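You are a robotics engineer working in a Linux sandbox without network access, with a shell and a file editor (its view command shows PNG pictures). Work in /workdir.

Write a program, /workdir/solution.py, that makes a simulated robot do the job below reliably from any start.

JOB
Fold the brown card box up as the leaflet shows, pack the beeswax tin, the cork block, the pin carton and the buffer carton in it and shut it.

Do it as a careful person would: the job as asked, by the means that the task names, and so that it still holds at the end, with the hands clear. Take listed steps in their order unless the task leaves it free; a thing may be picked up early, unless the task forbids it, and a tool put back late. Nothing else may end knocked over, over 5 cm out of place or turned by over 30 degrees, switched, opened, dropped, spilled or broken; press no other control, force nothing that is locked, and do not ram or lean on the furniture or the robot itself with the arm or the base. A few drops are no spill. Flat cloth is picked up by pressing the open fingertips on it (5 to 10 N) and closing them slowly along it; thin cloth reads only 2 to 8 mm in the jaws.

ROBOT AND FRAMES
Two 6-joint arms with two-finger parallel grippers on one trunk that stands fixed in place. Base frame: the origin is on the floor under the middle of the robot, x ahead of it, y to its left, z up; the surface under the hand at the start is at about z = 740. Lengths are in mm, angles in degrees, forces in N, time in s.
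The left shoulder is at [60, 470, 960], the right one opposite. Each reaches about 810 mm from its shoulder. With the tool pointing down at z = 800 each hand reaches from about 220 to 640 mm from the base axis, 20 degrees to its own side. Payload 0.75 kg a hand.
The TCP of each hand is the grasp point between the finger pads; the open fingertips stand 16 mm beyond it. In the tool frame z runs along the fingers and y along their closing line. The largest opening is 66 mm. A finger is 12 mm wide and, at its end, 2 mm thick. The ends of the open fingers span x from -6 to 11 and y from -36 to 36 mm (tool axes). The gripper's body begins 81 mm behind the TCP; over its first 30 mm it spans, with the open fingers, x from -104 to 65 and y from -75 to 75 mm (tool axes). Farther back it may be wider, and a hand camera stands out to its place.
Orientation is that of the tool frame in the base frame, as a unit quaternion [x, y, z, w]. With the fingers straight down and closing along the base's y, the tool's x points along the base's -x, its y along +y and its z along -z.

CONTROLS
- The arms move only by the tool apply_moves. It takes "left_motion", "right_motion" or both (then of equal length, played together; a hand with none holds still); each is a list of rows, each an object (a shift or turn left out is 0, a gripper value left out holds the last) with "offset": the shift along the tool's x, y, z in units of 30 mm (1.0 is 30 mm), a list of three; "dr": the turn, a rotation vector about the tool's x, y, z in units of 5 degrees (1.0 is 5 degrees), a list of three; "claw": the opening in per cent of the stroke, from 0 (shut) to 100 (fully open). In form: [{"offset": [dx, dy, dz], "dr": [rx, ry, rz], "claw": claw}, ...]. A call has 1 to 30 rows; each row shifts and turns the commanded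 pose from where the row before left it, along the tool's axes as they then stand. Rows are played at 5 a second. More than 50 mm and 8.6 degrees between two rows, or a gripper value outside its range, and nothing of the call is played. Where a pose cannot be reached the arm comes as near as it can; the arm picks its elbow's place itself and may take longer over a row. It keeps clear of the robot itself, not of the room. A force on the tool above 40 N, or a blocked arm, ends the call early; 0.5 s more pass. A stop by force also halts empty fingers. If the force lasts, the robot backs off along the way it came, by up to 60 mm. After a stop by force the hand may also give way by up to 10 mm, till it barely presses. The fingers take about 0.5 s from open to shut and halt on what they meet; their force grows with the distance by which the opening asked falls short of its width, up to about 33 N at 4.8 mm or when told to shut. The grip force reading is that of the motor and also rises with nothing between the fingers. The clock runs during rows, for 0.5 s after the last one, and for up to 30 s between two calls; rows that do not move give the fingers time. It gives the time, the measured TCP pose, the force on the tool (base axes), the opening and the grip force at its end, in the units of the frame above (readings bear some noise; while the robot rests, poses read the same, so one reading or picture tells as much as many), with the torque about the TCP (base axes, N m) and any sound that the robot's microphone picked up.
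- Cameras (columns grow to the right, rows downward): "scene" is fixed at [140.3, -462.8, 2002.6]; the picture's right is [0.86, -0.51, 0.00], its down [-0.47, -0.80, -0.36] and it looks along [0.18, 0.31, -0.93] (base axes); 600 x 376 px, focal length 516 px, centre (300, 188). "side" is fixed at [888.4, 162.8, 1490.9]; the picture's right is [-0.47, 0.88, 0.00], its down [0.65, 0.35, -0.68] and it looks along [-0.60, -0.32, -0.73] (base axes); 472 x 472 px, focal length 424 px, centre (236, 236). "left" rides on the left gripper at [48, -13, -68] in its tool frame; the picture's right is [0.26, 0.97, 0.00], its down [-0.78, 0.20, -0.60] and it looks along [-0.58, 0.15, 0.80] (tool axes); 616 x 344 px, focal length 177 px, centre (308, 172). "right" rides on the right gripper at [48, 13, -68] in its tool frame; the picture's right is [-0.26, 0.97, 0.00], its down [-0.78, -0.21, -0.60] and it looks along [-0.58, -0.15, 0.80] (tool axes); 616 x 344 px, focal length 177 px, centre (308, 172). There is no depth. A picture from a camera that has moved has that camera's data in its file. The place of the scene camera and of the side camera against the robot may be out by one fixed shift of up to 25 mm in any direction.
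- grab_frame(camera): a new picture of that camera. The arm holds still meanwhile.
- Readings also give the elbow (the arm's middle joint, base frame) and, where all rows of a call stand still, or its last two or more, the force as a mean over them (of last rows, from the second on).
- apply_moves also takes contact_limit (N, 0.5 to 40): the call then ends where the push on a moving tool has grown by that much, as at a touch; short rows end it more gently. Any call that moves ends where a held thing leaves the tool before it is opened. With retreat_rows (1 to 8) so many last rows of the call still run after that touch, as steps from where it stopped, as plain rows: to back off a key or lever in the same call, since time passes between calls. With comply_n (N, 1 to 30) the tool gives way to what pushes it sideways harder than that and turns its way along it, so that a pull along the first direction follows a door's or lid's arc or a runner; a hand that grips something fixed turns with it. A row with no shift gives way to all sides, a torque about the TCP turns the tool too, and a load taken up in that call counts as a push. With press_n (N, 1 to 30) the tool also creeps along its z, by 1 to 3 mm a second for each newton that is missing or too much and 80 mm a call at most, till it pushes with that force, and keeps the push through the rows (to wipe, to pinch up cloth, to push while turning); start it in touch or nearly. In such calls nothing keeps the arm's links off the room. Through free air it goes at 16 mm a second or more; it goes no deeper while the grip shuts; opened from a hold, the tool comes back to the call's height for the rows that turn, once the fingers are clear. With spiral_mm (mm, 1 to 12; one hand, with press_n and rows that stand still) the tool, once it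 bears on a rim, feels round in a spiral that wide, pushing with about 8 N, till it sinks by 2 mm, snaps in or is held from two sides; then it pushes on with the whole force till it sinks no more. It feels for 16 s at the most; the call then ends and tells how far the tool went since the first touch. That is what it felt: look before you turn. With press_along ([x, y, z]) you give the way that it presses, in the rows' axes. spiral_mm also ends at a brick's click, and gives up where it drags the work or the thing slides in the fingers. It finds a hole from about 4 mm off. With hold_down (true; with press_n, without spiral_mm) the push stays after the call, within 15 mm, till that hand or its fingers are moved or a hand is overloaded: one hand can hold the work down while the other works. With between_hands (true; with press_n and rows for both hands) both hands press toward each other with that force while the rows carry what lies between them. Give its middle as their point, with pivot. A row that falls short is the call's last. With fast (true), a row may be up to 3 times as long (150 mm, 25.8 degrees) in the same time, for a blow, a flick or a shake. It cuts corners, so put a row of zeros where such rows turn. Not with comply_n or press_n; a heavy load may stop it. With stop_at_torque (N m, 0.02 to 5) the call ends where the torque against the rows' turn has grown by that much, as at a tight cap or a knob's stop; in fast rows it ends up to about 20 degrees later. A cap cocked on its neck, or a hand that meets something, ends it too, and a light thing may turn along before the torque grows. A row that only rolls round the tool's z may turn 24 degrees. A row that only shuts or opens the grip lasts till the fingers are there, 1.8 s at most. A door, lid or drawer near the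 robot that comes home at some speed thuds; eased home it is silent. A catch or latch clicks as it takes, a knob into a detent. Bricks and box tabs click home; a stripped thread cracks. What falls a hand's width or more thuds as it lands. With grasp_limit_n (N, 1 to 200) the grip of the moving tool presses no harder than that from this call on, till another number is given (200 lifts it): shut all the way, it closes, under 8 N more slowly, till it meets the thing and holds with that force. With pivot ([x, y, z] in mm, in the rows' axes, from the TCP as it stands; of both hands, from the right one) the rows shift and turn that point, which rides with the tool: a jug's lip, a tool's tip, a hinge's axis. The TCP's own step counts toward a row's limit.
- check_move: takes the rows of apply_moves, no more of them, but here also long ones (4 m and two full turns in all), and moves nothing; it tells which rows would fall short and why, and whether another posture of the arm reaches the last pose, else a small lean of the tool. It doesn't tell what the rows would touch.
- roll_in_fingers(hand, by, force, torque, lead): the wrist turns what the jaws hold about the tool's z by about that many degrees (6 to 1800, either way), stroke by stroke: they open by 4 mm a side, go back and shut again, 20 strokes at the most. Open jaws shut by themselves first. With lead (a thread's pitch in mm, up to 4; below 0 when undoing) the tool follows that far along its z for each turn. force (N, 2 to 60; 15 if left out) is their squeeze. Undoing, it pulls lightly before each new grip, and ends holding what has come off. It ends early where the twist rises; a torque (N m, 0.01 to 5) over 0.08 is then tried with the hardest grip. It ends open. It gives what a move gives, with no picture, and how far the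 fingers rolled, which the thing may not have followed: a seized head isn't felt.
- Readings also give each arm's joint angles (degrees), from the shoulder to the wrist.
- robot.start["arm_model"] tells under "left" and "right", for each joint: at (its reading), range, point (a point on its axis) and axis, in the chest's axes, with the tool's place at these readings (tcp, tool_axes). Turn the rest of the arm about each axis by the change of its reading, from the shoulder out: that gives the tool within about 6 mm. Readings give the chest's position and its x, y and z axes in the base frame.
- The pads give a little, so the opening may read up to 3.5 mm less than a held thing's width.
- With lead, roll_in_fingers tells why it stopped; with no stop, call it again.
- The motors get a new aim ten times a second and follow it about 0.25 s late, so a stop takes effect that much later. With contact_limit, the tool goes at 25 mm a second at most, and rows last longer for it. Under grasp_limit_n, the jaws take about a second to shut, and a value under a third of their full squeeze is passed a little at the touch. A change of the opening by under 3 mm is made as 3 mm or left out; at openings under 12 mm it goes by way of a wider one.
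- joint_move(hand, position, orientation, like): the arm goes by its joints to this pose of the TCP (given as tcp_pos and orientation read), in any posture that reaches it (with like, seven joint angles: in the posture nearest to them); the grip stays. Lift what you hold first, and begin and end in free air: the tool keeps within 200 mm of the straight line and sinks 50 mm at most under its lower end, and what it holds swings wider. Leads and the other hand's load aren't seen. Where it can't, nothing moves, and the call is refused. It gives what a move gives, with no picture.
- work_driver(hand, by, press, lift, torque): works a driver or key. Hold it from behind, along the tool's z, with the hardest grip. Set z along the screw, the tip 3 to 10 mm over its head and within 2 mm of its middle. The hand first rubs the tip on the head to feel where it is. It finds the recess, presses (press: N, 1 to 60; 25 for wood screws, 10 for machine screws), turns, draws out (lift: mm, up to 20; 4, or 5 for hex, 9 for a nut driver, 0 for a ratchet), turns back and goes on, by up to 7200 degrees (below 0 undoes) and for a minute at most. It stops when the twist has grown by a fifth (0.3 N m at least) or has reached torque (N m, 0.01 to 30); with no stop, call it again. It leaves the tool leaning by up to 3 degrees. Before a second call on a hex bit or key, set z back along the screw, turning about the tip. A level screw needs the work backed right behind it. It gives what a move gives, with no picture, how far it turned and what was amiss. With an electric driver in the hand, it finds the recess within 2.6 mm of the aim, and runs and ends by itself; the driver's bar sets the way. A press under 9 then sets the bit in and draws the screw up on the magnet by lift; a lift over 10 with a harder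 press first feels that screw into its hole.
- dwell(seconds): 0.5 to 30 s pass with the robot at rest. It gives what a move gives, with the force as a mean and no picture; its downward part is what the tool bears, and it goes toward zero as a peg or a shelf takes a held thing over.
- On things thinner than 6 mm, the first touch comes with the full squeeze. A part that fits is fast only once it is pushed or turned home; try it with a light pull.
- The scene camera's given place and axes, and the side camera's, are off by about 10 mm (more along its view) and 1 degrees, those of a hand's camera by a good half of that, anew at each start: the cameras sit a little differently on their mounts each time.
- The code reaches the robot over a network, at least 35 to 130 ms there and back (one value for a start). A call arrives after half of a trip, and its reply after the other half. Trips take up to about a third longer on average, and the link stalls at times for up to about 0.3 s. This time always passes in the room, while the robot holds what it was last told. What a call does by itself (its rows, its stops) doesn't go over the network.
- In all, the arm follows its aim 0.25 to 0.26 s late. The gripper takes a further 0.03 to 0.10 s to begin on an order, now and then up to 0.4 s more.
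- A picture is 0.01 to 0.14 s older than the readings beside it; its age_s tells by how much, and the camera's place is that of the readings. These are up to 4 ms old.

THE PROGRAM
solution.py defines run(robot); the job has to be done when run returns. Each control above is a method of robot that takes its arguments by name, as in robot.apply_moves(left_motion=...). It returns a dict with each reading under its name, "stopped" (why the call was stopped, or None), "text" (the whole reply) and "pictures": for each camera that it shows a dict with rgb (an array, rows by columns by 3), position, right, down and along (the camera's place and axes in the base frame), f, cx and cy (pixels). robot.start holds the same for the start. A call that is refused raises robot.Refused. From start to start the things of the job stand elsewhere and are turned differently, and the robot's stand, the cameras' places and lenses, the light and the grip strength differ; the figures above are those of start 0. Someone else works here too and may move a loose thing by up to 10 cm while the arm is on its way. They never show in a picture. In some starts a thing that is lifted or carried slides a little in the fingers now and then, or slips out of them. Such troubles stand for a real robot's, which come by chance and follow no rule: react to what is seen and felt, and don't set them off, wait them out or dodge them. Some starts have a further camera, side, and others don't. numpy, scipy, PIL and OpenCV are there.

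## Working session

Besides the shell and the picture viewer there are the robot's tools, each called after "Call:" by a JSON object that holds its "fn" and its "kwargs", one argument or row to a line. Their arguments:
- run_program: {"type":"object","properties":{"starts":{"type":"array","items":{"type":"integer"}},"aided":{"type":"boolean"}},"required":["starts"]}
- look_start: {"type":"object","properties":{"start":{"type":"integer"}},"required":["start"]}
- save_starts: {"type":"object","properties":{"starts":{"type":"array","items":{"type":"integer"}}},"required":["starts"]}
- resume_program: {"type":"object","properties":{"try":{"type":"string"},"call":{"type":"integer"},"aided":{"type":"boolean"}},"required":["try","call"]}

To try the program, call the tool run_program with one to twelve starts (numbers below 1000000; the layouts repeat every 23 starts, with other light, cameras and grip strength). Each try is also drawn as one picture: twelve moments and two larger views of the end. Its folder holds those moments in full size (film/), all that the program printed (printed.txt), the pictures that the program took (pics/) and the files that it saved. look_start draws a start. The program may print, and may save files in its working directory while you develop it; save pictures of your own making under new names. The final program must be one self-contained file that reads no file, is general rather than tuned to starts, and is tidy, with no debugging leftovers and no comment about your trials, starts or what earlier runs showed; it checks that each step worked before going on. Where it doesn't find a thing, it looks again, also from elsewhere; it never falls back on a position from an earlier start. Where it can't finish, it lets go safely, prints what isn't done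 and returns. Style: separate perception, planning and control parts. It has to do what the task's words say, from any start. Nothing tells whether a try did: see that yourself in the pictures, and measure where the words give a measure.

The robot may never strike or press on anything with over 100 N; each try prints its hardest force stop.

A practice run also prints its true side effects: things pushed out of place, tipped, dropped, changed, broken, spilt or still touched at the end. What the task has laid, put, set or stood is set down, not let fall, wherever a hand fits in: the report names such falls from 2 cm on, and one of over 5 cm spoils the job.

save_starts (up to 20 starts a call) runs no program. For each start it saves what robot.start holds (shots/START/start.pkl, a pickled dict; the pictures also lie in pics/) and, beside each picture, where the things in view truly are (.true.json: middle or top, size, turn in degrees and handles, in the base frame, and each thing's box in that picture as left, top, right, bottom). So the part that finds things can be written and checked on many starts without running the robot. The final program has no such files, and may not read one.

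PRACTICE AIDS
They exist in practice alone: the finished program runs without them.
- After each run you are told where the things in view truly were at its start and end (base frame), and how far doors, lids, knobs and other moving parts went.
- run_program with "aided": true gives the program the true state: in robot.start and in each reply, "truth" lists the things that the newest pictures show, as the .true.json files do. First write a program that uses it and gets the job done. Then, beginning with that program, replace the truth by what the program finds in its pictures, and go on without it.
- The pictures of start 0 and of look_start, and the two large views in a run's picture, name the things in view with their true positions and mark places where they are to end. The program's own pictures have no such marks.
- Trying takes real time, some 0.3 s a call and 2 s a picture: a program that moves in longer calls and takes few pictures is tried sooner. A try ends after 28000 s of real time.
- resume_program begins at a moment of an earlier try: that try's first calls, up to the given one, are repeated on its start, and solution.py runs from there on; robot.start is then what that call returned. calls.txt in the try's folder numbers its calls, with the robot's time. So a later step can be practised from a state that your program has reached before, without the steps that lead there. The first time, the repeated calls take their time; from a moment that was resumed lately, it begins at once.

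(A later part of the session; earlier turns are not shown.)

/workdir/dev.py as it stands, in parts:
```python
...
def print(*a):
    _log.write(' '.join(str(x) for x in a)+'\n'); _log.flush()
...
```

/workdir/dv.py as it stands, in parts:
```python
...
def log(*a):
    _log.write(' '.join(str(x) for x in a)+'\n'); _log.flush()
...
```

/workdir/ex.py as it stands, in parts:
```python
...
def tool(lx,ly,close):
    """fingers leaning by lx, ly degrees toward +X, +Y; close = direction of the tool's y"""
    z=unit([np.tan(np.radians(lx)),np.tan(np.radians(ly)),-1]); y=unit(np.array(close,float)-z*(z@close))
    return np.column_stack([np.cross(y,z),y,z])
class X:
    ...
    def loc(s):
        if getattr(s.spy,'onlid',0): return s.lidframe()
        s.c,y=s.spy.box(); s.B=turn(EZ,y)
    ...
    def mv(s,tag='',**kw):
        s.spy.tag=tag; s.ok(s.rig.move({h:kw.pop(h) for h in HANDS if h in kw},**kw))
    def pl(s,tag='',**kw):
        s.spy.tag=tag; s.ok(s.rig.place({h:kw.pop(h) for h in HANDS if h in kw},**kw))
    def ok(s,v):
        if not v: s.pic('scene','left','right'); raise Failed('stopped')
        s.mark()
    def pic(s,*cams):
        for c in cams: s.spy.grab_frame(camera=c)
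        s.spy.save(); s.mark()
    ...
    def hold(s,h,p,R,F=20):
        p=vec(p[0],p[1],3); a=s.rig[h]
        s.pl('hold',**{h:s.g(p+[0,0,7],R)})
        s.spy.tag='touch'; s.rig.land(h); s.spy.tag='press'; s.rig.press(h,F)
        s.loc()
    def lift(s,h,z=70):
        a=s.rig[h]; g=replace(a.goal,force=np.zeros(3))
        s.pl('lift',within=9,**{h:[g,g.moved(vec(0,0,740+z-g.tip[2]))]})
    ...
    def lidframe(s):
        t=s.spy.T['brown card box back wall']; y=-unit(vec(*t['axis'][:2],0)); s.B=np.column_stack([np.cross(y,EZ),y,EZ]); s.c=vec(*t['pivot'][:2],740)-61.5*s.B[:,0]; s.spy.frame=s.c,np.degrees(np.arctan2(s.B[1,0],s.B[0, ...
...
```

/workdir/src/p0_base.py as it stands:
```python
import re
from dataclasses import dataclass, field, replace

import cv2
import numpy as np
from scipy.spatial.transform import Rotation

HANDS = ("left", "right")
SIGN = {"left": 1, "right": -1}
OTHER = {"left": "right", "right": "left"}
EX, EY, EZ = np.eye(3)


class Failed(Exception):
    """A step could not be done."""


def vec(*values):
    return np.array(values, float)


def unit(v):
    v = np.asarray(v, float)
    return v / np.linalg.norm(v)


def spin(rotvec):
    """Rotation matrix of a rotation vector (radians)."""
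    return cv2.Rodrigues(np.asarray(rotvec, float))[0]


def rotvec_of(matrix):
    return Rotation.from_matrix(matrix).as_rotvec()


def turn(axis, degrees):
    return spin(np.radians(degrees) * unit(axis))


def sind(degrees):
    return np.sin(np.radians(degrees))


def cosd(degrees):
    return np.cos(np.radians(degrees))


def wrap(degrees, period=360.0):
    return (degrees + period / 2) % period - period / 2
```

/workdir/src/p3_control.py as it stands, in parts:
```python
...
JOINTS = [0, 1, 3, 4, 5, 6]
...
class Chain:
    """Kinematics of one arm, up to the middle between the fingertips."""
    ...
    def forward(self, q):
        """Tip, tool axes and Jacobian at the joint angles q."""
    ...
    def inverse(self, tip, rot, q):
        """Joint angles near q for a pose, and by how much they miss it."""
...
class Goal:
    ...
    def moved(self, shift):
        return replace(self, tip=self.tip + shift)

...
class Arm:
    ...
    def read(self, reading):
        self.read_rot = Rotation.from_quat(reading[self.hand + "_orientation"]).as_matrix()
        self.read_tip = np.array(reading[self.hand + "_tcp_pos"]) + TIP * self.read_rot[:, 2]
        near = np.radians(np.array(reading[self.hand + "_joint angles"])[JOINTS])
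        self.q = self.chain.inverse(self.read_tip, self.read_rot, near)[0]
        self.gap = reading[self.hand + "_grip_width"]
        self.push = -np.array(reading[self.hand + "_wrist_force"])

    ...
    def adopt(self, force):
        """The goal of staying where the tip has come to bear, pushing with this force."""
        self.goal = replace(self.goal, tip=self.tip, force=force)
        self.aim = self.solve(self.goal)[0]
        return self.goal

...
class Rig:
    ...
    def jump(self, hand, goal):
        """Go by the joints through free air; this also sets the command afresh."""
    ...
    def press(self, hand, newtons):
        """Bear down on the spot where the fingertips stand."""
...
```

Call:
{"fn": "resume_program", "kwargs": {
  "try": "036_start18",
  "call": 173,
  "aided": true
}}

```text
start 18: the program crashed; ended at 572 s after 52 calls; force stops 0; side effects: care box lid is still touched; picture: runs/037_start18/film.png
truly, at the start (base frame, mm): brown card box middle [319.0, -54.0, 741.0], turned -85.0 degrees; beeswax tin middle [325.0, 183.0, 758.0], turned 134.0 degrees; brown card box inside top [321.0, -54.0, 743.0], turned -85.0 degrees; cork block middle [385.0, 240.0, 758.0], turned 142.0 degrees; pin carton middle [312.0, -390.0, 758.0], turned 54.0 degrees; buffer carton middle [384.0, -433.0, 758.0], turned 65.0 degrees; brown card box left side middle [308.0, 74.0, 741.0], turned to 0.0 degrees (shut 90.0, open 0.0); brown card box left back ear middle [391.0, 80.0, 741.0], turned to 0.0 degrees (shut 90.0, open 0.0); brown card box left front ear middle [223.0, 67.0, 741.0], turned to -0.0 degrees (shut 90.0, open 0.0); finish goods board middle [360.0, 216.0, 744.0], turned 134.0 degrees; brown card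 box right side middle [330.0, -182.0, 741.0], turned to 0.0 degrees (shut 90.0, open 0.0); brown card box left lid wing middle [473.0, 77.0, 741.0], turned to 0.0 degrees (shut 90.0, open 0.0); brown card box back wall middle [402.0, -47.0, 741.0], turned to -0.0 degrees (shut 90.0, open 0.0); brown card box right back ear middle [412.0, -174.0, 741.0], turned to 0.0 degrees (shut 90.0, open 0.0); brown card box right front ear middle [245.0, -188.0, 741.0], turned to -0.0 degrees (shut 90.0, open 0.0); brown card box front wall middle [236.0, -61.0, 741.0], turned to -0.0 degrees (shut 90.0, open 0.0)
truly, at the end (base frame, mm): brown card box middle [245.0, -59.0, 784.0], turned -84.0 degrees; beeswax tin middle [325.0, 183.0, 758.0], turned 134.0 degrees; brown card box inside top [248.0, -59.0, 784.0], turned -84.0 degrees; cork block middle [385.0, 240.0, 758.0], turned 142.0 degrees; pin carton middle [312.0, -390.0, 758.0], turned 54.0 degrees; buffer carton middle [384.0, -433.0, 758.0], turned 65.0 degrees; brown card box lid middle [389.0, -43.0, 741.0], turned to 0.1 degrees (shut 90.0, open 0.0); brown card box lid flap middle [462.0, -35.0, 741.0], turned to 0.1 degrees (shut 90.0, open 0.0); brown card box left lid wing middle [379.0, 74.0, 742.0], turned to 1.3 degrees (shut 90.0, open 0.0); brown card box left back ear middle [295.0, 29.0, 758.0], turned to 84.4 degrees (shut 90.0, open 0.0); brown card box back wall middle [312.0, -52.0, 741.0], turned to 43.0 degrees (shut 90.0, open 0.0); brown card box right lid wing middle [405.0, -160.0, 742.0], turned to 0.1 degrees (shut 90.0, open 0.0); brown card box left side middle [248.0, 49.0, 799.0], turned to 88.5 degrees (shut 90.0, open 0.0); brown card box right back ear middle [312.0, -135.0,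 759.0], turned to 87.8 degrees (shut 90.0, open 0.0); brown card box wall top middle [232.0, -61.0, 855.0], turned to 79.7 degrees (shut 90.0, open 0.0); brown card box inner wall middle [221.0, -62.0, 838.0], turned to 99.2 degrees (shut 90.0, open 0.0)
truly, parts that move: brown card box left side turns from 90 (shut) to 0 (open) degrees: 0 at the start, 0 to 88.7 on the way, 88.5 at the end; brown card box left back ear turns from 90 (shut) to 0 (open) degrees: 0 at the start, -0.4 to 135 on the way, 84.4 at the end; brown card box left front ear turns from 90 (shut) to 0 (open) degrees: -0 at the start, -0 to -0 on the way, -0 at the end; brown card box right side turns from 90 (shut) to 0 (open) degrees: 0 at the start, 0 to 89.7 on the way, 88.5 at the end; brown card box left lid wing turns from 90 (shut) to 0 (open) degrees: 0 at the start, 0 to 1.5 on the way, 1.3 at the end; brown card box back wall turns from 90 (shut) to 0 (open) degrees: -0 at the start, -0 to 89.3 on the way, 43 at the end; brown card box right back ear turns from 90 (shut) to 0 (open) degrees: 0 at the start, -1.1 to 148.5 on the way, 87.8 at the end; brown card box right front ear turns from 90 (shut) to 0 (open) degrees: -0 at the start, -0 to 90 on the way, 89.8 at the end
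Traceback (most recent call last):
  File "solution.py", line 5, in run
    x.flap('right'); x.pic('scene'); x.wing('left'); x.pic('scene'); x.wing('right'); x.pic('scene','side','left','right')
    ~~~~~~^^^^^^^^^
  File "/workdir/ex.py", line 205, in flap
    s.scoop(h,(217.5,sg*30),EX,35,0.0065,ly=-10*sg)
    ~~~~~~~^^^^^^^^^^^^^^^^^^^^^^^^^^^^^^^^^^^^^^^^
  File "/workdir/ex.py", line 68, in scoop
    s.ok(False)
    ~~~~^^^^^^^
  File "/workdir/ex.py", line 29, in ok
    if not v: s.pic('scene','left','right'); raise Failed('stopped')
                                             ^^^^^^^^^^^^^^^^^^^^^^^
p0_base.Failed: stopped
```

```bash
cd /workdir && ./L | cut -c1-250 | grep -v "^#[0-9]* \(hold\|touch\|ready\|lift\| [LR]\)"
```

```text
[230. -62. 740.] (array([230., -62., 740.]), np.float64(7.480886179523676))
#179 press L(161,49,-1) e(0.5,-0.7,0.0) P(-4,5,-19)   |  
#180 over R(259.2,-33.5,3.3) e(-0.3,-3.1,-3.8) P(-1,-0,-1)   |  
#183 land R(260.5,-29.5,-1.0) e(1.3,0.5,-8.4) P(2,3,-11)   |  
#184 slide R(260.4,-29.3,-1.1) e(11.8,0.8,-0.8) P(-7,-2,-4)   |  
#185 load R(257.7,-27.8,-1.3) e(-2.5,1.3,1.0) P(-0,9,-8)   |  
#186 arc14 R(253.7,-25.2,-1.4) e(-5.4,3.9,-7.2) P(-15,-4,-1)   |  
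   t 1 r 31.0
#187 arc28 R(220.0,-3.3,1.6) e(-34.6,23.8,-18.8) P(-7,-5,2)   | box=247,-61,784/y7/t43 RS=89 
   t 115 r 5.3
SLIPPED
#188 off R(277.3,-26.3,16.3) e(0.2,2.9,-15.9) P(8,5,-1)   |  
#191 over R(260.7,-27.4,17.4) e(1.2,2.5,9.8) P(4,3,-1)   |  
#194 land R(258.2,-29.3,-1.2) e(-0.9,0.7,-8.2) P(6,4,-8)   |  
#195 slide R(259.0,-29.3,-1.1) e(10.4,0.7,-0.8) P(-6,-3,-6)   |  
#196 load R(253.4,-25.4,-1.4) e(-5.4,3.6,1.0) P(-1,3,-4)   |  
#197 arc14 R(252.4,-26.7,-1.2) e(-5.4,2.5,-7.1) P(-16,-3,2)   |  
   t 1 r 34.0
#198 arc28 R(222.1,-8.8,1.6) e(-31.2,18.8,-18.9) P(-7,-5,2)   | box=246,-60,784/y7/t43 
   t 49 r 6.2
SLIPPED
#199 off R(278.1,-31.2,18.9) e(2.3,-1.8,-13.6) P(7,4,-0)   |  
#202 over R(257.5,-27.7,11.7) e(-2.0,2.1,4.7) P(5,3,-0)   | LS=89 
#205 land R(260.4,-29.1,-1.3) e(1.4,1.0,-8.5) P(3,3,-9)   |  
#206 slide R(260.4,-29.1,-1.0) e(11.8,1.0,-0.6) P(-6,-2,-4)   |  
#207 load R(256.0,-26.5,-1.2) e(-4.2,2.3,1.0) P(2,7,-6)   |  
#208 arc14 R(253.4,-23.8,-1.3) e(-5.7,4.9,-7.3) P(-15,-5,-1)   |  
   t 1 r 32.5
#209 arc28 R(225.0,-10.5,1.6) e(-29.7,17.1,-19.0) P(-7,-5,2)   | LW=1.3 
   t 47 r 6.5
SLIPPED
#210 off R(279.4,-30.9,20.1) e(2.2,-1.7,-12.5) P(7,5,-1)   |  
#212 over R(259.1,-30.5,3.0) e(-0.3,-0.5,-3.9) P(5,4,-2)   |  
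#215 land R(261.9,-28.6,-1.2) e(2.9,1.4,-8.6) P(4,5,-10)   |  
#216 slide R(261.4,-29.0,-0.8) e(12.7,1.1,-0.4) P(-7,-3,-5)   |  
#217 load R(259.3,-27.5,-1.4) e(-1.8,1.4,0.7) P(2,9,-8)   |  
#218 arc14 R(252.4,-22.8,-1.2) e(-7.6,5.8,-7.1) P(-13,-3,0)   | box=245,-59,784/y6/t43 FLAP=0.5 
   t 2 r 28.2
#219 arc28 R(220.8,-5.4,1.8) e(-34.8,21.5,-18.3) P(-1,-0,1)   | FLAP=0 
   t 122 r 5.9
SLIPPED
#220 off R(275.9,-29.6,18.3) e(-2.2,-0.7,-13.6) P(7,4,-1)   |  
#223  pic scene |  
#224  pic left |  
#225  pic right |  
```

```bash
cd /workdir && cat > t2.py <<'E'
import sys,pickle; sys.path.insert(0,'src')
from p3_control import *
np.set_printoptions(precision=2,suppress=True,linewidth=200)
m,rec=pickle.load(open('runs/037_start18/rec.pkl','rb'))
ch=Chain(m['right'],vec(0,0,960))
for i,r in enumerate(rec[:30]):
    r=r['right']
    if not r['moved']: continue
    R=Rotation.from_quat(r['orientation']).as_matrix(); q0=np.radians(np.array(r['joint angles'])[JOINTS])
    q=ch.inverse(np.array(r['tcp_pos'])+16*R[:,2],R,q0)[0]; qc=ch.inverse(r['c'][0]+16*r['c'][1][:,2],r['c'][1],q0)[0]
    print(i,np.round(np.degrees(q)),np.degrees(q-qc),np.round(r['s'],1),r['Fff'].round(),r['wrist_force'],r['opt'])
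E
python t2.py; sed -n 1,30p runs/037_start18/log.txt | cut -c1-120 | grep " R("
```

```text
0 [ 40.  54.  47.  13.  83. 120.] [ 0.41  0.63 -0.72 -0.3   1.29  0.35] [-1.  1. -1.  1.  1.  1.] [0. 0. 0.] [-3.6, -3.8, 0.4] []
6 [ 40.  61.  48.  14.  75. 118.] [ 0.03 -0.22  0.43 -0.27  0.23  0.49] [ 1.  1.  1.  1. -1. -1.] [0. 0. 0.] [1.4, 0.6, 0.9] []
7 [ 40.  61.  47.  14.  75. 118.] [-0.03 -0.07  0.98 -0.32  0.03  0.43] [ 1.  1.  1.  1. -1. -1.] [0. 0. 0.] [-5.2, -5.3, 0.5] []
8 [ 40.  62.  46.  14.  76. 118.] [ 0.02  0.35  0.07 -0.55  0.76  0.42] [ 1.  1.  1.  1. -1. -1.] [0. 0. 0.] [-6.0, -5.6, 0.2] []
9 [ 40.  62.  47.  14.  74. 118.] [ 0.    0.79  0.71 -0.39 -1.05  0.1 ] [ 1.  1.  1.  1. -1. -1.] [0. 0. 0.] [-1.9, -2.8, 10.9] ['press_n', 'press_along']
10 [ 40.  60.  51.  15.  70. 117.] [-0.62  2.61 -0.54 -0.07 -1.36 -0.35] [ 1. -1.  1.  1. -1. -1.] [0. 0. 0.] [6.4, 3.1, 4.0] ['press_n', 'press_along']
11 [ 40.  62.  46.  15.  75. 118.] [-2.95  1.09  0.49 -0.87 -1.96  0.15] [ 1. -1.  1.  1. -1. -1.] [-10.  -1.  -2.] [1.3, -8.8, 8.4] []
12 [ 41.  62.  46.  15.  75. 118.] [-2.87  2.49  0.08 -0.58 -2.66 -0.13] [ 1.  -1.   1.   0.7  1.   1. ] [-10.  -1.   0.] [14.5, 5.7, 0.6] []
13 [ 44.  61.  49.  15.  77. 118.] [ 0.37  3.47  0.13 -0.21 -1.31 -0.41] [ 1.  -1.   1.   0.2  0.4  1. ] [-11.  -1.  -1.] [5.8, 6.1, -1.5] []
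14 [ 39.  67.  34.  14.  83. 119.] [ 0.37  1.92  0.75  0.13 -1.48 -0.17] [-1.  1. -1. -1.  1.  1.] [0. 0. 0.] [-7.0, -6.2, 0.6] []
15 [ 39.  67.  34.  14.  83. 119.] [ 0.2   3.21  0.88  0.28 -1.94 -0.24] [-1.  1. -1. -1.  1.  1.] [0. 0. 0.] [7.0, 6.3, -2.0] []
16 [ 39.  66.  34.  14.  84. 119.] [ 0.13  3.42  1.02  0.16 -1.58 -0.25] [-1.  1. -1. -1.  1.  1.] [0. 0. 0.] [0.8, 1.3, -3.0] []
17 [ 40.  60.  48.  14.  75. 118.] [ 0.13  1.56  1.01 -0.15 -1.6  -0.04] [ 1.  1.  1.  1. -1. -1.] [0. 0. 0.] [-3.4, -3.6, 0.8] []
18 [ 40.  61.  47.  14.  75. 118.] [ 0.22  1.71  1.01  0.03 -1.82 -0.13] [ 1.  1.  1.  1. -1. -1.] [0. 0. 0.] [-5.5, -4.4, 1.1] []
19 [ 40.  61.  47.  14.  75. 118.] [ 0.32  1.59  0.93  0.07 -1.8  -0.29] [ 1.  1.  1.  1. -1. -1.] [0. 0. 0.] [0.8, 0.2, -0.1] []
20 [ 40.  62.  47.  14.  75. 118.] [ 0.38  2.59  0.74  0.07 -2.29 -0.25] [ 1.  1.  1.  1. -1. -1.] [0. 0. 0.] [-5.1, -5.0, 7.9] ['press_n', 'press_along']
21 [ 40.  60.  51.  15.  71. 117.] [-0.25  4.23 -0.14  0.1  -3.04 -0.81] [ 1. -1.  1.  1. -1. -1.] [0. 0. 0.] [5.3, 3.2, 5.5] ['press_n', 'press_along']
22 [ 41.  62.  47.  15.  75. 118.] [-2.41  2.81  0.74 -0.41 -3.7  -0.5 ] [ 1. -1.  1.  1. -1. -1.] [-10.  -1.  -2.] [1.4, -3.1, 4.4] []
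23 [ 41.  62.  47.  15.  75. 118.] [-2.64  4.16  0.32 -0.62 -4.41 -0.54] [ 1.  -1.   1.   0.7  1.   1. ] [-10.  -1.   0.] [15.3, 5.1, -1.8] []
24 [ 44.  60.  50.  15.  77. 119.] [ 0.01  5.17  0.43  0.03 -3.28 -0.77] [ 1.  -1.   1.   0.1  0.7  1. ] [-11.  -1.  -1.] [6.0, 5.8, -2.2] []
25 [ 39.  65.  37.  13.  82. 119.] [ 0.32  2.9   1.94 -0.03 -3.76 -0.82] [-1.  1. -1. -1.  1.  1.] [0. 0. 0.] [-6.4, -4.4, 0.5] []
26 [ 39.  65.  36.  14.  83. 119.] [ 0.23  3.65  2.01 -0.15 -3.99 -0.91] [-1.  1. -1. -1.  1.  1.] [0. 0. 0.] [-3.1, -1.6, -0.8] []
27 [ 39.  65.  36.  14.  83. 119.] [ 0.14  4.44  1.82 -0.34 -3.68 -0.87] [-1.  1. -1. -1.  1.  1.] [0. 0. 0.] [2.1, 2.1, -1.2] []
28 [ 40.  60.  48.  15.  75. 118.] [ 0.14  3.09  1.85 -0.06 -3.38 -0.78] [ 1.  1.  1.  1. -1. -1.] [0. 0. 0.] [-4.9, -3.9, 0.4] []
29 [ 40.  60.  48.  15.  75. 118.] [ 0.18  3.14  1.75  0.3  -3.4  -0.95] [ 1.  1.  1.  1. -1. -1.] [0. 0. 0.] [-4.6, -3.0, 0.5] []
#174 ready L(161,51,79) e(1.1,0.8,-1.5) P(3,-3,0)  R(223,-42,80) e(0.4,-1.3,-5.7) P(4,3,-0)   | box=247,-60,784/y7/t43 L
#180 over R(259.2,-33.5,3.3) e(-0.3,-3.1,-3.8) P(-1,-0,-1)   |  
#181  R(257.6,-33.7,1.0) e(-1.8,-3.5,-5.9) P(6,5,-0)   |  
#182  R(258.9,-31.1,4.9) e(-0.5,-1.2,-2.0) P(7,5,-0)   |  
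#183 land R(260.5,-29.5,-1.0) e(1.3,0.5,-8.4) P(2,3,-11)   |  
#184 slide R(260.4,-29.3,-1.1) e(11.8,0.8,-0.8) P(-7,-2,-4)   |  
#185 load R(257.7,-27.8,-1.3) e(-2.5,1.3,1.0) P(-0,9,-8)   |  
#186 arc14 R(253.7,-25.2,-1.4) e(-5.4,3.9,-7.2) P(-15,-4,-1)   |  
#187 arc28 R(220.0,-3.3,1.6) e(-34.6,23.8,-18.8) P(-7,-5,2)   | box=247,-61,784/y7/t43 RS=89 
#188 off R(277.3,-26.3,16.3) e(0.2,2.9,-15.9) P(8,5,-1)   |  
#189  R(275.2,-31.1,11.6) e(-1.9,-1.7,-20.1) P(-8,-5,2)   |  
#190  R(274.6,-32.1,20.8) e(-2.4,-2.9,-10.8) P(-1,-1,3)   |  
#191 over R(260.7,-27.4,17.4) e(1.2,2.5,9.8) P(4,3,-1)   |  
#192  R(259.3,-27.5,9.9) e(-0.2,2.4,2.7) P(6,4,-1)   |  
#193  R(259.5,-27.7,9.9) e(0.1,2.1,2.7) P(-1,-0,0)   |  
#194 land R(258.2,-29.3,-1.2) e(-0.9,0.7,-8.2) P(6,4,-8)   |  
#195 slide R(259.0,-29.3,-1.1) e(10.4,0.7,-0.8) P(-6,-3,-6)   |  
#196 load R(253.4,-25.4,-1.4) e(-5.4,3.6,1.0) P(-1,3,-4)   |  
#197 arc14 R(252.4,-26.7,-1.2) e(-5.4,2.5,-7.1) P(-16,-3,2)   |  
#198 arc28 R(222.1,-8.8,1.6) e(-31.2,18.8,-18.9) P(-7,-5,2)   | box=246,-60,784/y7/t43 
```

```bash
cd /workdir && cat > t2.py <<'E'
import sys,pickle,glob; sys.path.insert(0,'src')
from p3_control import *
np.set_printoptions(precision=2,suppress=True,linewidth=200)
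D=[]
for fn in sorted(glob.glob('runs/0[12]*/rec.pkl')+glob.glob('runs/03[0-4]*/rec.pkl')):
    try: m,rec=pickle.load(open(fn,'rb'))
    except Exception as e: continue
    for h in HANDS:
        ch=Chain(m[h],vec(0,0,960)); n=0
        for i,r in enumerate(rec):
            if r[h]['stopped']: break
            r=r[h]
            if not r['moved']: continue
            if any(o in r['opt'] for o in('press_n','comply_n')): break
            R=Rotation.from_quat(r['orientation']).as_matrix(); q0=np.radians(np.array(r['joint angles'])[JOINTS])
            q=ch.inverse(np.array(r['tcp_pos'])+16*R[:,2],R,q0)[0]; qc=ch.inverse(r['c'][0]+16*r['c'][1][:,2],r['c'][1],q0)[0]
            tip,rot,J=ch.forward(q); Fw=-np.array(r['wrist_force']); M=-np.array(r['moment'])
            Jt=J[:3]-np.cross(J[3:].T,16*rot[:,2]).T
            tau=Jt.T@Fw/1000+J[3:].T@M
            reach=abs(J[2,1]-np.cross(J[3:,1],130*rot[:,2])[2]); r2=J[2,2]-np.cross(J[3:,2],130*rot[:,2])[2]; r4=J[2,4]-np.cross(J[3:,4],130*rot[:,2])[2]; r3=J[2,3]-np.cross(J[3:,3],130*rot[:,2])[2]
            D.append((np.degrees(qc-q),tau,r['s'],[0,reach,r2,r3,r4,0])); n+=1
        if n: print(fn[5:8],h[0],n,end='; ')
d,t,s,g=(np.array(v) for v in zip(*D)); print(len(d))
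for j in range(6):
    for cols in ([t[:,j],np.ones(len(d)),g[:,j]/1000],[t[:,j],np.ones(len(d)),g[:,j]/1000,s[:,j]]):
        A=np.column_stack(cols); c=np.linalg.lstsq(A,d[:,j],rcond=None)[0]; print(j,'coef',c,'K',round(57.3/c[0]),'rms %.3f of %.3f'%((A@c-d[:,j]).std(),d[:,j].std()))
E
python t2.py
```

```text
Traceback (most recent call last):
  File "/workdir/t2.py", line 11, in <module>
    if r[h]['stopped']: break
       ~~~~^^^^^^^^^^^
KeyError: 'stopped'
```

```bash
cd /workdir && sed -i "s/if r\[h\]\['stopped'\]: break/if r[h].get('stopped',1): break/" t2.py && python t2.py
```

```text
015 l 34; 015 r 35; 016 l 2; 016 r 2; 017 l 2; 017 r 2; 018 l 2; 018 r 2; 020 l 2; 020 r 2; 021 l 2; 021 r 2; 022 l 2; 022 r 2; 023 l 2; 023 r 2; 024 l 2; 024 r 2; 025 l 2; 025 r 2; 026 l 2; 026 r 2; 027 l 2; 027 r 2; 028 l 2; 028 r 2; 029 l 13; 029 r 13; 030 l 11; 030 r 11; 031 l 7; 031 r 7; 032 l 13; 032 r 21; 033 l 13; 033 r 28; 034 l 13; 034 r 29; 296
0 coef [0.56 0.12 0.  ] K 103 rms 0.791 of 0.854
0 coef [ 0.56  0.12  0.   -0.02] K 102 rms 0.791 of 0.854
1 coef [ 0.14  1.07 -3.86] K 405 rms 2.090 of 2.130
1 coef [ 0.08  1.44 -5.18  0.76] K 690 rms 1.977 of 2.130
2 coef [0.41 1.25 6.41] K 139 rms 2.325 of 2.446
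2 coef [ 0.52  1.34  6.61 -0.33] K 110 rms 2.311 of 2.446
3 coef [ 0.61 -0.21 16.5 ] K 94 rms 1.276 of 1.322
3 coef [ 0.52 -0.13  4.34  0.47] K 110 rms 1.211 of 1.322
4 coef [-0.36 -0.22 -7.43] K -159 rms 2.731 of 2.748
4 coef [ -0.28  -0.13 -10.13   0.21] K -206 rms 2.725 of 2.748
5 coef [4.66 0.07 0.  ] K 12 rms 1.077 of 1.123
5 coef [4.18 0.13 0.   0.39] K 14 rms 1.007 of 1.123
```

```bash
cd /workdir && sed -i "s#glob.glob('runs/0\[12\]\*/rec.pkl')#glob.glob('runs/02[0-9]*/rec.pkl')#" t2.py && python t2.py | tail -13
```

```text
020 l 2; 020 r 2; 021 l 2; 021 r 2; 022 l 2; 022 r 2; 023 l 2; 023 r 2; 024 l 2; 024 r 2; 025 l 2; 025 r 2; 026 l 2; 026 r 2; 027 l 2; 027 r 2; 028 l 2; 028 r 2; 029 l 13; 029 r 13; 030 l 11; 030 r 11; 031 l 7; 031 r 7; 032 l 13; 032 r 21; 033 l 13; 033 r 28; 034 l 13; 034 r 29; 215
0 coef [0.59 0.16 0.  ] K 97 rms 0.915 of 0.992
0 coef [ 0.6   0.18  0.   -0.07] K 95 rms 0.913 of 0.992
1 coef [ 0.09  3.79 -9.58] K 617 rms 2.374 of 2.449
1 coef [ 0.05  3.34 -9.11  0.69] K 1145 rms 2.296 of 2.449
2 coef [0.44 1.52 7.57] K 132 rms 2.721 of 2.841
2 coef [ 0.57  1.43  6.99 -0.46] K 100 rms 2.695 of 2.841
3 coef [ 0.63 -0.24 16.81] K 91 rms 1.488 of 1.539
3 coef [ 0.54 -0.16  2.38  0.6 ] K 106 rms 1.398 of 1.539
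4 coef [-0.43 -0.31 -8.1 ] K -132 rms 3.190 of 3.211
4 coef [ -0.38  -0.23 -10.25   0.15] K -149 rms 3.188 of 3.211
5 coef [4.8  0.12 0.  ] K 12 rms 1.242 of 1.297
5 coef [4.1  0.19 0.   0.44] K 14 rms 1.164 of 1.297
```

```bash
cd /workdir && python - <<'E'
s=open('t2.py').read()
s=s.replace("d,t,s,g=(np.array(v) for v in zip(*D)); print(len(d))","d,t,s,g=(np.array(v) for v in zip(*D)); m=abs(d).max(1)<4; d,t,s,g=d[m],t[m],s[m],g[m]; print(len(d))")
open('t2.py','w').write(s)
E
python t2.py | tail -12
```

```text
0 coef [0.6  0.06 0.  ] K 96 rms 0.259 of 0.464
0 coef [ 0.6   0.07  0.   -0.03] K 95 rms 0.257 of 0.464
1 coef [ 0.18  1.8  -5.34] K 324 rms 0.806 of 0.959
1 coef [ 0.12  1.18 -4.42  0.75] K 459 rms 0.452 of 0.959
2 coef [0.27 0.2  2.28] K 215 rms 0.321 of 0.571
2 coef [0.21 0.13 2.15 0.18] K 271 rms 0.291 of 0.571
3 coef [ 0.82 -0.23 18.  ] K 70 rms 0.488 of 0.658
3 coef [ 0.79 -0.21 12.41  0.21] K 72 rms 0.455 of 0.658
4 coef [ 0.2  -0.38 12.41] K 287 rms 0.541 of 0.626
4 coef [ 0.28 -0.25  9.96  0.22] K 203 rms 0.517 of 0.626
5 coef [4.23 0.11 0.  ] K 14 rms 0.658 of 0.726
5 coef [3.75 0.17 0.   0.34] K 15 rms 0.569 of 0.726
```

```bash
cd /workdir && cat > solution.py <<'E'
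import sys; sys.path.insert(0,'/workdir')
from ex import *
def run(robot):
    x=X(robot,173,'036'); x.spy.onlid=1; x.loc(); h='right'; sg=-1; o='left'; Rh=tool(10,22*sg,EY); a=x.rig[h]; out=EX
    x.spy.quiet=True
    x.pl('ready',within=9,**{o:x.g((160,-sg*50,80),Rh),h:x.g((255,sg*40,80),tool(-10,-10*sg,-sg*EX),66,finger=EX)})
    x.hold(o,(160,-sg*50),Rh,23); x.spy.finger={h:out}
    for ly,N,tilt in ((10,10,10),(0,10,10),(0,6,10)):
        x.spy.quiet=True; log('---',ly,N,tilt); R=tool(-tilt,ly,EX); P=vec(259.5,-35,0)
        x.loc(); x.rig.jump(h,x.g(P+vec(-10,0,50),R,66,finger=out))
        x.pl('over',**{h:[x.g(P+40*EZ,R,66,finger=out),x.g(P+7*EZ,R,66,finger=out)]})
        x.spy.quiet=False
        x.mv('down',step=4,**{h:x.g(P-4*EZ,R,66,finger=out)}); z0=a.tip[2]
        g=a.adopt(-2*EZ); e=x.B@EX
        x.mv('slide',step=2,**{h:replace(g.moved(-7*e),force=-2*EZ-2*e)})
        x.mv('load',**{h:replace(a.goal,force=-2*EZ-N*e)})
        for i in range(9):
            x.mv('up',**{h:replace(a.goal.moved(2*EZ),force=-N*e)})
            if (a.tip-a.goal.tip)@e<-12: break
        x.spy.quiet=True
        g=replace(a.goal,force=np.zeros(3)); x.pl('off',within=99,step=10,**{h:[g.moved(8*e),g.moved(15*e+30*EZ)]})
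E
```

```text
(no output)
```

Call:
{"fn": "resume_program", "kwargs": {
  "try": "036_start18",
  "call": 173,
  "aided": true
}}

```text
start 18: the program ran to its end; ended at 547 s after 40 calls; force stops 0; side effects: care box lid is still touched; picture: runs/038_start18/film.png
truly, at the start (base frame, mm): brown card box middle [319.0, -54.0, 741.0], turned -85.0 degrees; beeswax tin middle [325.0, 183.0, 758.0], turned 134.0 degrees; brown card box inside top [321.0, -54.0, 743.0], turned -85.0 degrees; cork block middle [385.0, 240.0, 758.0], turned 142.0 degrees; pin carton middle [312.0, -390.0, 758.0], turned 54.0 degrees; buffer carton middle [384.0, -433.0, 758.0], turned 65.0 degrees; brown card box left side middle [308.0, 74.0, 741.0], turned to 0.0 degrees (shut 90.0, open 0.0); brown card box left back ear middle [391.0, 80.0, 741.0], turned to 0.0 degrees (shut 90.0, open 0.0); brown card box left front ear middle [223.0, 67.0, 741.0], turned to -0.0 degrees (shut 90.0, open 0.0); finish goods board middle [360.0, 216.0, 744.0], turned 134.0 degrees; brown card box right side middle [330.0, -182.0, 741.0], turned to 0.0 degrees (shut 90.0, open 0.0); brown card box left lid wing middle [473.0, 77.0, 741.0], turned to 0.0 degrees (shut 90.0, open 0.0); brown card box back wall middle [402.0, -47.0, 741.0], turned to -0.0 degrees (shut 90.0, open 0.0); brown card box right back ear middle [412.0, -174.0, 741.0], turned to 0.0 degrees (shut 90.0, open 0.0); brown card box right front ear middle [245.0, -188.0, 741.0], turned to -0.0 degrees (shut 90.0, open 0.0); brown card box front wall middle [236.0, -61.0, 741.0], turned to -0.0 degrees (shut 90.0, open 0.0)
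truly, at the end (base frame, mm): brown card box middle [233.0, -50.0, 784.0], turned -88.0 degrees; beeswax tin middle [325.0, 183.0, 758.0], turned 134.0 degrees; brown card box inside top [236.0, -49.0, 784.0], turned -88.0 degrees; cork block middle [385.0, 240.0, 758.0], turned 142.0 degrees; pin carton middle [312.0, -390.0, 758.0], turned 54.0 degrees; buffer carton middle [384.0, -433.0, 758.0], turned 65.0 degrees; brown card box left lid wing middle [377.0, 72.0, 742.0], turned to 1.4 degrees (shut 90.0, open 0.0); brown card box lid middle [378.0, -45.0, 741.0], turned to 0.1 degrees (shut 90.0, open 0.0); brown card box lid flap middle [452.0, -43.0, 741.0], turned to 0.1 degrees (shut 90.0, open 0.0); brown card box left back ear middle [290.0, 35.0, 758.0], turned to 84.4 degrees (shut 90.0, open 0.0); brown card box back wall middle [300.0, -48.0, 741.0], turned to 43.1 degrees (shut 90.0, open 0.0); brown card box right lid wing middle [384.0, -163.0, 742.0], turned to 0.1 degrees (shut 90.0, open 0.0); brown card box left side middle [245.0, 58.0, 799.0], turned to 88.5 degrees (shut 90.0, open 0.0); brown card box right back ear middle [294.0, -131.0, 759.0], turned to 87.7 degrees (shut 90.0, open 0.0); brown card box wall top middle [221.0, -50.0, 856.0], turned to 79.7 degrees (shut 90.0, open 0.0); brown card box inner wall middle [209.0, -50.0, 838.0], turned to 99.2 degrees (shut 90.0, open 0.0)
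truly, parts that move: brown card box left side turns from 90 (shut) to 0 (open) degrees: 0 at the start, 0 to 88.5 on the way, 88.5 at the end; brown card box left back ear turns from 90 (shut) to 0 (open) degrees: 0 at the start, 0 to 84.4 on the way, 84.4 at the end; brown card box left front ear turns from 90 (shut) to 0 (open) degrees: -0 at the start, -0 to -0 on the way, -0 at the end; brown card box right side turns from 90 (shut) to 0 (open) degrees: 0 at the start, 0 to 88.4 on the way, 88.4 at the end; brown card box left lid wing turns from 90 (shut) to 0 (open) degrees: 0 at the start, 0 to 1.4 on the way, 1.4 at the end; brown card box back wall turns from 90 (shut) to 0 (open) degrees: -0 at the start, -0 to 43.4 on the way, 43.1 at the end; brown card box right back ear turns from 90 (shut) to 0 (open) degrees: 0 at the start, 0 to 87.9 on the way, 87.7 at the end; brown card box right front ear turns from 90 (shut) to 0 (open) degrees: -0 at the start, -0 to 89.8 on the way, 89.8 at the end
```

```bash
cd /workdir && ./L | cut -c1-150
```

```text
--- 10 10 10
#182 down R(261.7,-34.0,-0.5) e(2.2,1.0,3.3) P(2,1,-1)   |  
#183 slide R(253.2,-30.7,0.2) e(-1.4,3.2,0.8) P(-6,-5,3)   |  
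#184 load R(250.2,-35.2,-0.5) e(-4.3,-1.1,0.7) P(-11,-1,1)   | box=245,-58,784/y6/t43 FLAP=0.5 
#185 up R(230.0,-14.0,2.0) e(-24.4,18.6,1.9) P(-5,-5,2)   | box=244,-58,784/y6/t43 FLAP=0 
--- 0 10 10
#189 down R(257.8,-36.3,-1.9) e(-0.7,-1.4,2.0) P(1,-0,-12) w64  |  
#190 slide R(252.9,-36.5,-1.5) e(1.1,-0.1,0.4) P(-11,-6,1)   | box=244,-57,784/y6/t43 
#191 load R(248.7,-39.3,-1.6) e(-3.0,-2.6,0.9) P(-13,-1,-0)   | box=240,-55,784/y5/t43 
#192 up R(247.4,-40.1,-1.5) e(-4.2,-3.3,-0.7) P(-13,-2,3)   | box=239,-54,784/y4/t43 
#193 up R(247.3,-40.0,-0.1) e(-4.3,-3.2,-1.3) P(-16,-4,4)   | FLAP=2.6 
#194 up R(246.7,-40.3,1.5) e(-4.9,-3.5,-1.7) P(-16,-4,4)   | FLAP=5.0 
#195 up R(245.3,-41.4,1.7) e(-6.3,-4.5,-3.3) P(-11,1,4)   | box=238,-53,784/y4/t43 FLAP=5.7 
#196 up R(244.8,-41.7,3.0) e(-6.8,-4.8,-3.9) P(-11,0,4)   | box=237,-53,784/y3/t43 FLAP=7.5 
#197 up R(244.2,-41.9,5.2) e(-7.3,-5.0,-3.7) P(-12,-1,5)   | box=237,-52,784/y3/t43 FLAP=11.4 
#198 up R(244.3,-41.5,6.4) e(-7.2,-4.6,-4.5) P(-8,2,3)   |  
#199 up R(220.0,-12.7,10.4) e(-31.3,22.0,-1.9) P(-2,-1,2)   | FLAP=0 
--- 0 6 10
#203 down R(258.9,-34.0,-1.7) e(-0.2,1.1,2.2) P(2,1,-7)   |  
#204 slide R(252.9,-34.8,-1.4) e(0.6,-0.7,0.2) P(-10,-7,2)   |  
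#205 load R(251.0,-36.2,-1.6) e(-1.2,-2.0,0.3) P(-9,-1,2)   | box=236,-51,784/y3/t43 
#206 up R(250.2,-36.9,-0.0) e(-2.0,-2.6,0.0) P(-11,-3,4)   | box=235,-51,784/y2/t43 FLAP=2.8 
#207 up R(249.7,-37.2,1.1) e(-2.5,-2.8,-0.8) P(-9,-0,3)   | LS=89 FLAP=4.3 
#208 up R(249.8,-37.3,1.7) e(-2.4,-2.9,-2.2) P(-10,-2,4)   | box=235,-50,784/y2/t43 FLAP=5.5 
#209 up R(249.5,-37.6,3.7) e(-2.7,-3.4,-2.2) P(-10,-3,6)   | box=234,-50,784/y2/t43 FLAP=8.4 
#210 up R(249.0,-37.5,4.6) e(-3.2,-3.2,-3.2) P(-12,-4,6)   | FLAP=10.2 
#211 up R(247.9,-38.5,5.1) e(-4.3,-4.2,-4.5) P(-8,-1,6)   | FLAP=10.9 
#212 up R(230.9,-18.9,11.8) e(-21.2,13.9,0.4) P(-7,-6,2)   | box=233,-50,784/y2/t43 FLAP=0 
```

```bash
cd /workdir && cat >> ex.py <<'E'
    def touch(s,h,z=-2):
        """sink by position till the tip stalls"""
        a=s.rig[h]; s.mv('sink',step=4,**{h:a.goal.moved(z*EZ)})
        for _ in range(6):
            z0=a.tip[2]; s.mv('sink',**{h:a.goal.moved(-3*EZ)})
            if a.push[2]<-9 or (z0-a.tip[2]<0.7 and a.tip[2]-a.goal.tip[2]>3): return
    def scoop2(s,h,hinge,out,r,M,tilt=10,N=14,tops=(15,30,45),ly=0,back=0.4):
        hinge=vec(hinge[0],hinge[1],0); out=np.array(out,float); a=s.rig[h]; s.spy.finger={h:out}; o=OTHER[h]; b=s.rig[o]
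        R=tool(-tilt*out[0],-tilt*out[1]+ly,EY if out@EX==0 else -EX*SIGN[h]); P=hinge+(r+7)*out
        e=lambda th:s.B@(out*cosd(th)+EZ*sind(th))
        F=lambda th:M*min(th/12,1)*(0.7+0.3*th/90)/r*1000*e(th+90)-N*e(th); held0=b.goal
        for i in range(3):
            s.loc()
            s.pl('over',**{h:[s.g(P+40*EZ,R,66,finger=out),s.g(P+7*EZ,R,66,finger=out)]})
            s.touch(h,-7); z0=a.tip[2]; g=a.adopt(-4*EZ)
            s.mv('slide',step=2,**{h:replace(g.moved(-7*e(0)),force=-4*EZ-3*e(0))})
            s.mv('load',**{h:replace(a.goal,force=-3*EZ-N*e(0)),o:replace(held0,force=held0.force+back*N*e(0))}); p0=a.tip; t=0
            a.adopt(a.goal.force)
            for top in tops:
                g=a.goal
                s.mv('arc%d'%top,step=4,**{h:[replace(g.moved(r*(e(u)-e(t))),force=F(u)) for u in np.linspace(t,top,4)]})
                p=a.tip-p0+r*e(0); p[2]=a.tip[2]-z0; t=np.degrees(np.arctan2(p[2],p@e(0))); rr=np.hypot(p[2],p@e(0)); log('   t %.0f r %.1f'%(t,rr))
                held=rr>r-9
                if not held: log('SLIPPED'); break
            g=replace(a.goal,force=np.zeros(3))
            s.mv('off',step=10,**{h:[g.moved(8*e(0)),g.moved(22*e(0)+10*EZ)],o:held0})
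            if held: return
        s.ok(False)
    def sweep2(s,h,hinge,out,r0,M,peak,stops=(),r=26,wait=30,tilt=30,ly=0,t0=6):
        hinge=vec(hinge[0],hinge[1],1.5); out=np.array(out,float); a=s.rig[h]; s.spy.finger={h:out}
        R=tool(-tilt*out[0],-tilt*out[1]+ly,EY if out@EX==0 else -EX*SIGN[h])
        def at(th,f=1):
            e=out*cosd(th)+EZ*sind(th); n=-out*sind(th)+EZ*cosd(th)
            return s.g(hinge+r*e-1.5*n,R,66,f*(M*(0.7+0.3*th/90)/r*1000*np.clip((th-5)/40,0,1)*n),out)
        if t0<10:
            s.pl('over',**{h:[s.g(hinge+(r0+10)*out+25*EZ,R,66,finger=out)]})
            s.mv('under',step=6,**{h:[s.g(hinge+(r0+8)*out+3*EZ,R,66,finger=out),at(t0)]})
        for b in (*stops,peak):
            s.mv('arc%d'%b,step=6,**{h:[at(t) for t in np.linspace(t0,b,int((b-t0)/10)+2)[1:]]}); t0=b
        if wait: s.spy.dwell(seconds=wait)
        s.mv('back',step=12,**{h:[at(t,0) for t in np.linspace(peak,55,5)]+[at(55,0).moved(s.B@(8*out+50*EZ))]})
        s.spy.finger={}
    def wing2(s,h,peak=135):
        sg=SIGN[h]; o=OTHER[h]; Rh=tool(0,20*sg,EY)
        s.rig.jump(o,s.g((174,-sg*60,90),Rh)); s.rig.jump(h,s.g((174,sg*155,80),tool(0,-12*sg,EY),66,finger=sg*EY))
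        s.mv('gap',**{h:replace(s.rig[h].goal,gap=66),o:replace(s.rig[o].goal,gap=0)})
        s.hold(o,(174,-sg*45),Rh,23)
        s.scoop2(h,(174,sg*102),sg*EY,35,0.2)
        s.sweep2(h,(174,sg*102),sg*EY,35,0.2,peak,stops=(60,90))
        s.lift(o)
E
cat > solution.py <<'E'
import sys; sys.path.insert(0,'/workdir')
from ex import *
def run(robot):
    x=X(robot,165,'036'); x.spy.dwell(seconds=30); x.lidframe(); s=x; h='right'; o='left'; sg=-1
    piv=x.c+x.B@vec(61.5,0,1.5); ax=x.B@EY; g0={k:replace(x.rig[k].goal,force=np.zeros(3)) for k in HANDS}
    def at(k,ps): T=turn(ax,ps-92); return replace(g0[k],tip=piv+T@(g0[k].tip-piv),rot=T@g0[k].rot)
    x.mv('return',swing=4,**{k:[at(k,p) for p in np.linspace(92,37,10)] for k in HANDS})
    g=replace(x.rig[h].goal,gap=30); x.mv('open',rest=2,right=g); x.mv('up',right=g.moved(-70*g.rot[:,2]))
    x.pic('scene'); x.spy.onlid=1; x.loc(); x.spy.finger={h:EX}; R=tool(-25,10,EX); Y=-25
    x.pl('over',right=[x.g((215,Y-40,150),R,66,finger=EX),x.g((265,Y,70),R,66,finger=EX),x.g((265,Y,30),R,66,finger=EX)])
    x.mv('under',step=6,right=[x.g((262,Y,4),R,66,finger=EX),x.g((238,Y,4),R,66,finger=EX)]); x.pic('right','side')
    g=replace(x.rig[o].goal,gap=30); x.mv('open',rest=2,left=g); x.mv('up',left=g.moved(-70*g.rot[:,2]))
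    Rh=tool(12,-22,EY); x.pl('ready',left=x.g((150,55,100),Rh)); x.pl('ready',left=x.g((150,50,35),Rh))
    x.mv('press',step=5,left=x.g((150,50,3),Rh,0,(0,0,-10))); x.rig[o].adopt(-10*EZ); x.rig.press(o,23); x.pic('scene'); x.loc()
    x.sweep2(h,(217.5,Y),EX,35,0.35,125,stops=(45,90),tilt=25,ly=10,t0=12); x.lift(o); x.pic('scene')
    x.wing2('left'); x.pic('scene'); x.wing2('right'); x.pic('scene','side','left','right')
E
```

```text
(no output)
```

Call:
{"fn": "resume_program", "kwargs": {
  "try": "036_start18",
  "call": 165,
  "aided": true
}}

```text
start 18: the program crashed; ended at 502 s after 5 calls; force stops 0; side effects: care box left side is still touched; picture: runs/039_start18/film.png
truly, at the start (base frame, mm): brown card box middle [319.0, -54.0, 741.0], turned -85.0 degrees; beeswax tin middle [325.0, 183.0, 758.0], turned 134.0 degrees; brown card box inside top [321.0, -54.0, 743.0], turned -85.0 degrees; cork block middle [385.0, 240.0, 758.0], turned 142.0 degrees; pin carton middle [312.0, -390.0, 758.0], turned 54.0 degrees; buffer carton middle [384.0, -433.0, 758.0], turned 65.0 degrees; brown card box left side middle [308.0, 74.0, 741.0], turned to 0.0 degrees (shut 90.0, open 0.0); brown card box left back ear middle [391.0, 80.0, 741.0], turned to 0.0 degrees (shut 90.0, open 0.0); brown card box left front ear middle [223.0, 67.0, 741.0], turned to -0.0 degrees (shut 90.0, open 0.0); finish goods board middle [360.0, 216.0, 744.0], turned 134.0 degrees; brown card box right side middle [330.0, -182.0, 741.0], turned to 0.0 degrees (shut 90.0, open 0.0); brown card box left lid wing middle [473.0, 77.0, 741.0], turned to 0.0 degrees (shut 90.0, open 0.0); brown card box back wall middle [402.0, -47.0, 741.0],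 turned to -0.0 degrees (shut 90.0, open 0.0); brown card box right back ear middle [412.0, -174.0, 741.0], turned to 0.0 degrees (shut 90.0, open 0.0); brown card box right front ear middle [245.0, -188.0, 741.0], turned to -0.0 degrees (shut 90.0, open 0.0); brown card box front wall middle [236.0, -61.0, 741.0], turned to -0.0 degrees (shut 90.0, open 0.0)
truly, at the end (base frame, mm): brown card box middle [251.0, -61.0, 782.0], turned -80.0 degrees; beeswax tin middle [325.0, 183.0, 758.0], turned 134.0 degrees; brown card box inside top [254.0, -60.0, 782.0], turned -80.0 degrees; cork block middle [385.0, 240.0, 758.0], turned 142.0 degrees; pin carton middle [312.0, -390.0, 758.0], turned 54.0 degrees; buffer carton middle [384.0, -433.0, 758.0], turned 65.0 degrees; brown card box left side middle [244.0, 48.0, 794.0], turned to 88.3 degrees (shut 90.0, open 0.0); brown card box right side middle [282.0, -162.0, 806.0], turned to 88.5 degrees (shut 90.0, open 0.0); brown card box left back ear middle [298.0, 31.0, 761.0], turned to 84.5 degrees (shut 90.0, open 0.0); brown card box right back ear middle [327.0, -132.0, 772.0], turned to 88.0 degrees (shut 90.0, open 0.0); brown card box wall top middle [227.0, -61.0, 851.0], turned to 79.7 degrees (shut 90.0, open 0.0); brown card box inner wall middle [219.0, -64.0, 832.0], turned to 99.2 degrees (shut 90.0, open 0.0); brown card box front wall middle [212.0, -65.0, 834.0], turned to 89.4 degrees (shut 90.0, open 0.0); brown card box back wall middle [323.0, -49.0, 751.0], turned to 44.5 degrees (shut 90.0, open 0.0); brown card box left lid wing middle [379.0, 82.0, 760.0], turned to 1.4 degrees (shut 90.0, open 0.0); brown card box right lid wing middle [422.0, -150.0, 773.0], turned to 0.0 degrees (shut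 90.0, open 0.0)
truly, parts that move: brown card box left side turns from 90 (shut) to 0 (open) degrees: 0 at the start, 0 to 88.7 on the way, 88.3 at the end; brown card box left back ear turns from 90 (shut) to 0 (open) degrees: 0 at the start, -0.4 to 135 on the way, 84.5 at the end; brown card box left front ear turns from 90 (shut) to 0 (open) degrees: -0 at the start, -0 to -0 on the way, -0 at the end; brown card box right side turns from 90 (shut) to 0 (open) degrees: 0 at the start, 0 to 89.7 on the way, 88.5 at the end; brown card box left lid wing turns from 90 (shut) to 0 (open) degrees: 0 at the start, 0 to 1.5 on the way, 1.4 at the end; brown card box back wall turns from 90 (shut) to 0 (open) degrees: -0 at the start, -0 to 89.3 on the way, 44.5 at the end; brown card box right back ear turns from 90 (shut) to 0 (open) degrees: 0 at the start, -1.1 to 148.5 on the way, 88 at the end; brown card box right front ear turns from 90 (shut) to 0 (open) degrees: -0 at the start, -0 to 90 on the way, 89.7 at the end
Traceback (most recent call last):
  File "solution.py", line 10, in run
    x.pl('over',right=[x.g((215,Y-40,150),R,66,finger=EX),x.g((265,Y,70),R,66,finger=EX),x.g((265,Y,30),R,66,finger=EX)])
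    ~~~~^^^^^^^^^^^^^^^^^^^^^^^^^^^^^^^^^^^^^^^^^^^^^^^^^^^^^^^^^^^^^^^^^^^^^^^^^^^^^^^^^^^^^^^^^^^^^^^^^^^^^^^^^^^^^^^^^
  File "/workdir/ex.py", line 27, in pl
    s.spy.tag=tag; s.ok(s.rig.place({h:kw.pop(h) for h in HANDS if h in kw},**kw))
                        ~~~~~~~~~~~^^^^^^^^^^^^^^^^^^^^^^^^^^^^^^^^^^^^^^^^^^^^^^
  File "/workdir/src/p3_control.py", line 242, in place
    done = self.move(paths, **options)
  File "/workdir/src/p3_control.py", line 204, in move
    left = self.play(stages, step, swing, rest, options)
  File "/workdir/src/p3_control.py", line 219, in play
    added = self.add_rows(rows, {h: starts[h].toward(ends[h], k / count) for h in ends})
  File "/workdir/src/p3_control.py", line 232, in add_rows
    ends = {hand: self[hand].command_for(goal) for hand, goal in goals.items()}
                  ~~~~~~~~~~~~~~~~~~~~~~^^^^^^
  File "/workdir/src/p3_control.py", line 120, in command_for
    raise Failed(f"the {self.hand} hand cannot reach {np.round(goal.tip)}")
p0_base.Failed: the right hand cannot reach [450. -81. 877.]
```

```bash
cd /workdir && ./L | cut -c1-190 | grep -v "^#[0-9]* \(hold\|touch\|ready\|lift\|gap\| pic\)"
```

```text
#166   | box=297,-56,803/y8/t89 LS=88 RS=88 LFE=90 RFE=90 LBE=89 RBE=90 FW=89 WT=80 IW=99 BW=89 LW=1.4 
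#167 return L(20,111,43) e(-2.9,-4.0,3.6) P(-0,4,-0) w2 R(26,-104,39) e(3.1,-6.5,-0.1) P(-2,-2,1) w2  | box=246,-61,776/y8/t34 RS=89 RBE=88 BW=46 
#168 open R(17,-104,39) e(2.1,-5.9,0.2) P(-3,-2,0) w30  | box=250,-61,780/y10/t34 BW=45 
#169 up R(14,-104,107) e(3.9,-3.6,-1.5) P(1,0,3) w30  | box=251,-61,782/y10/t34 
```

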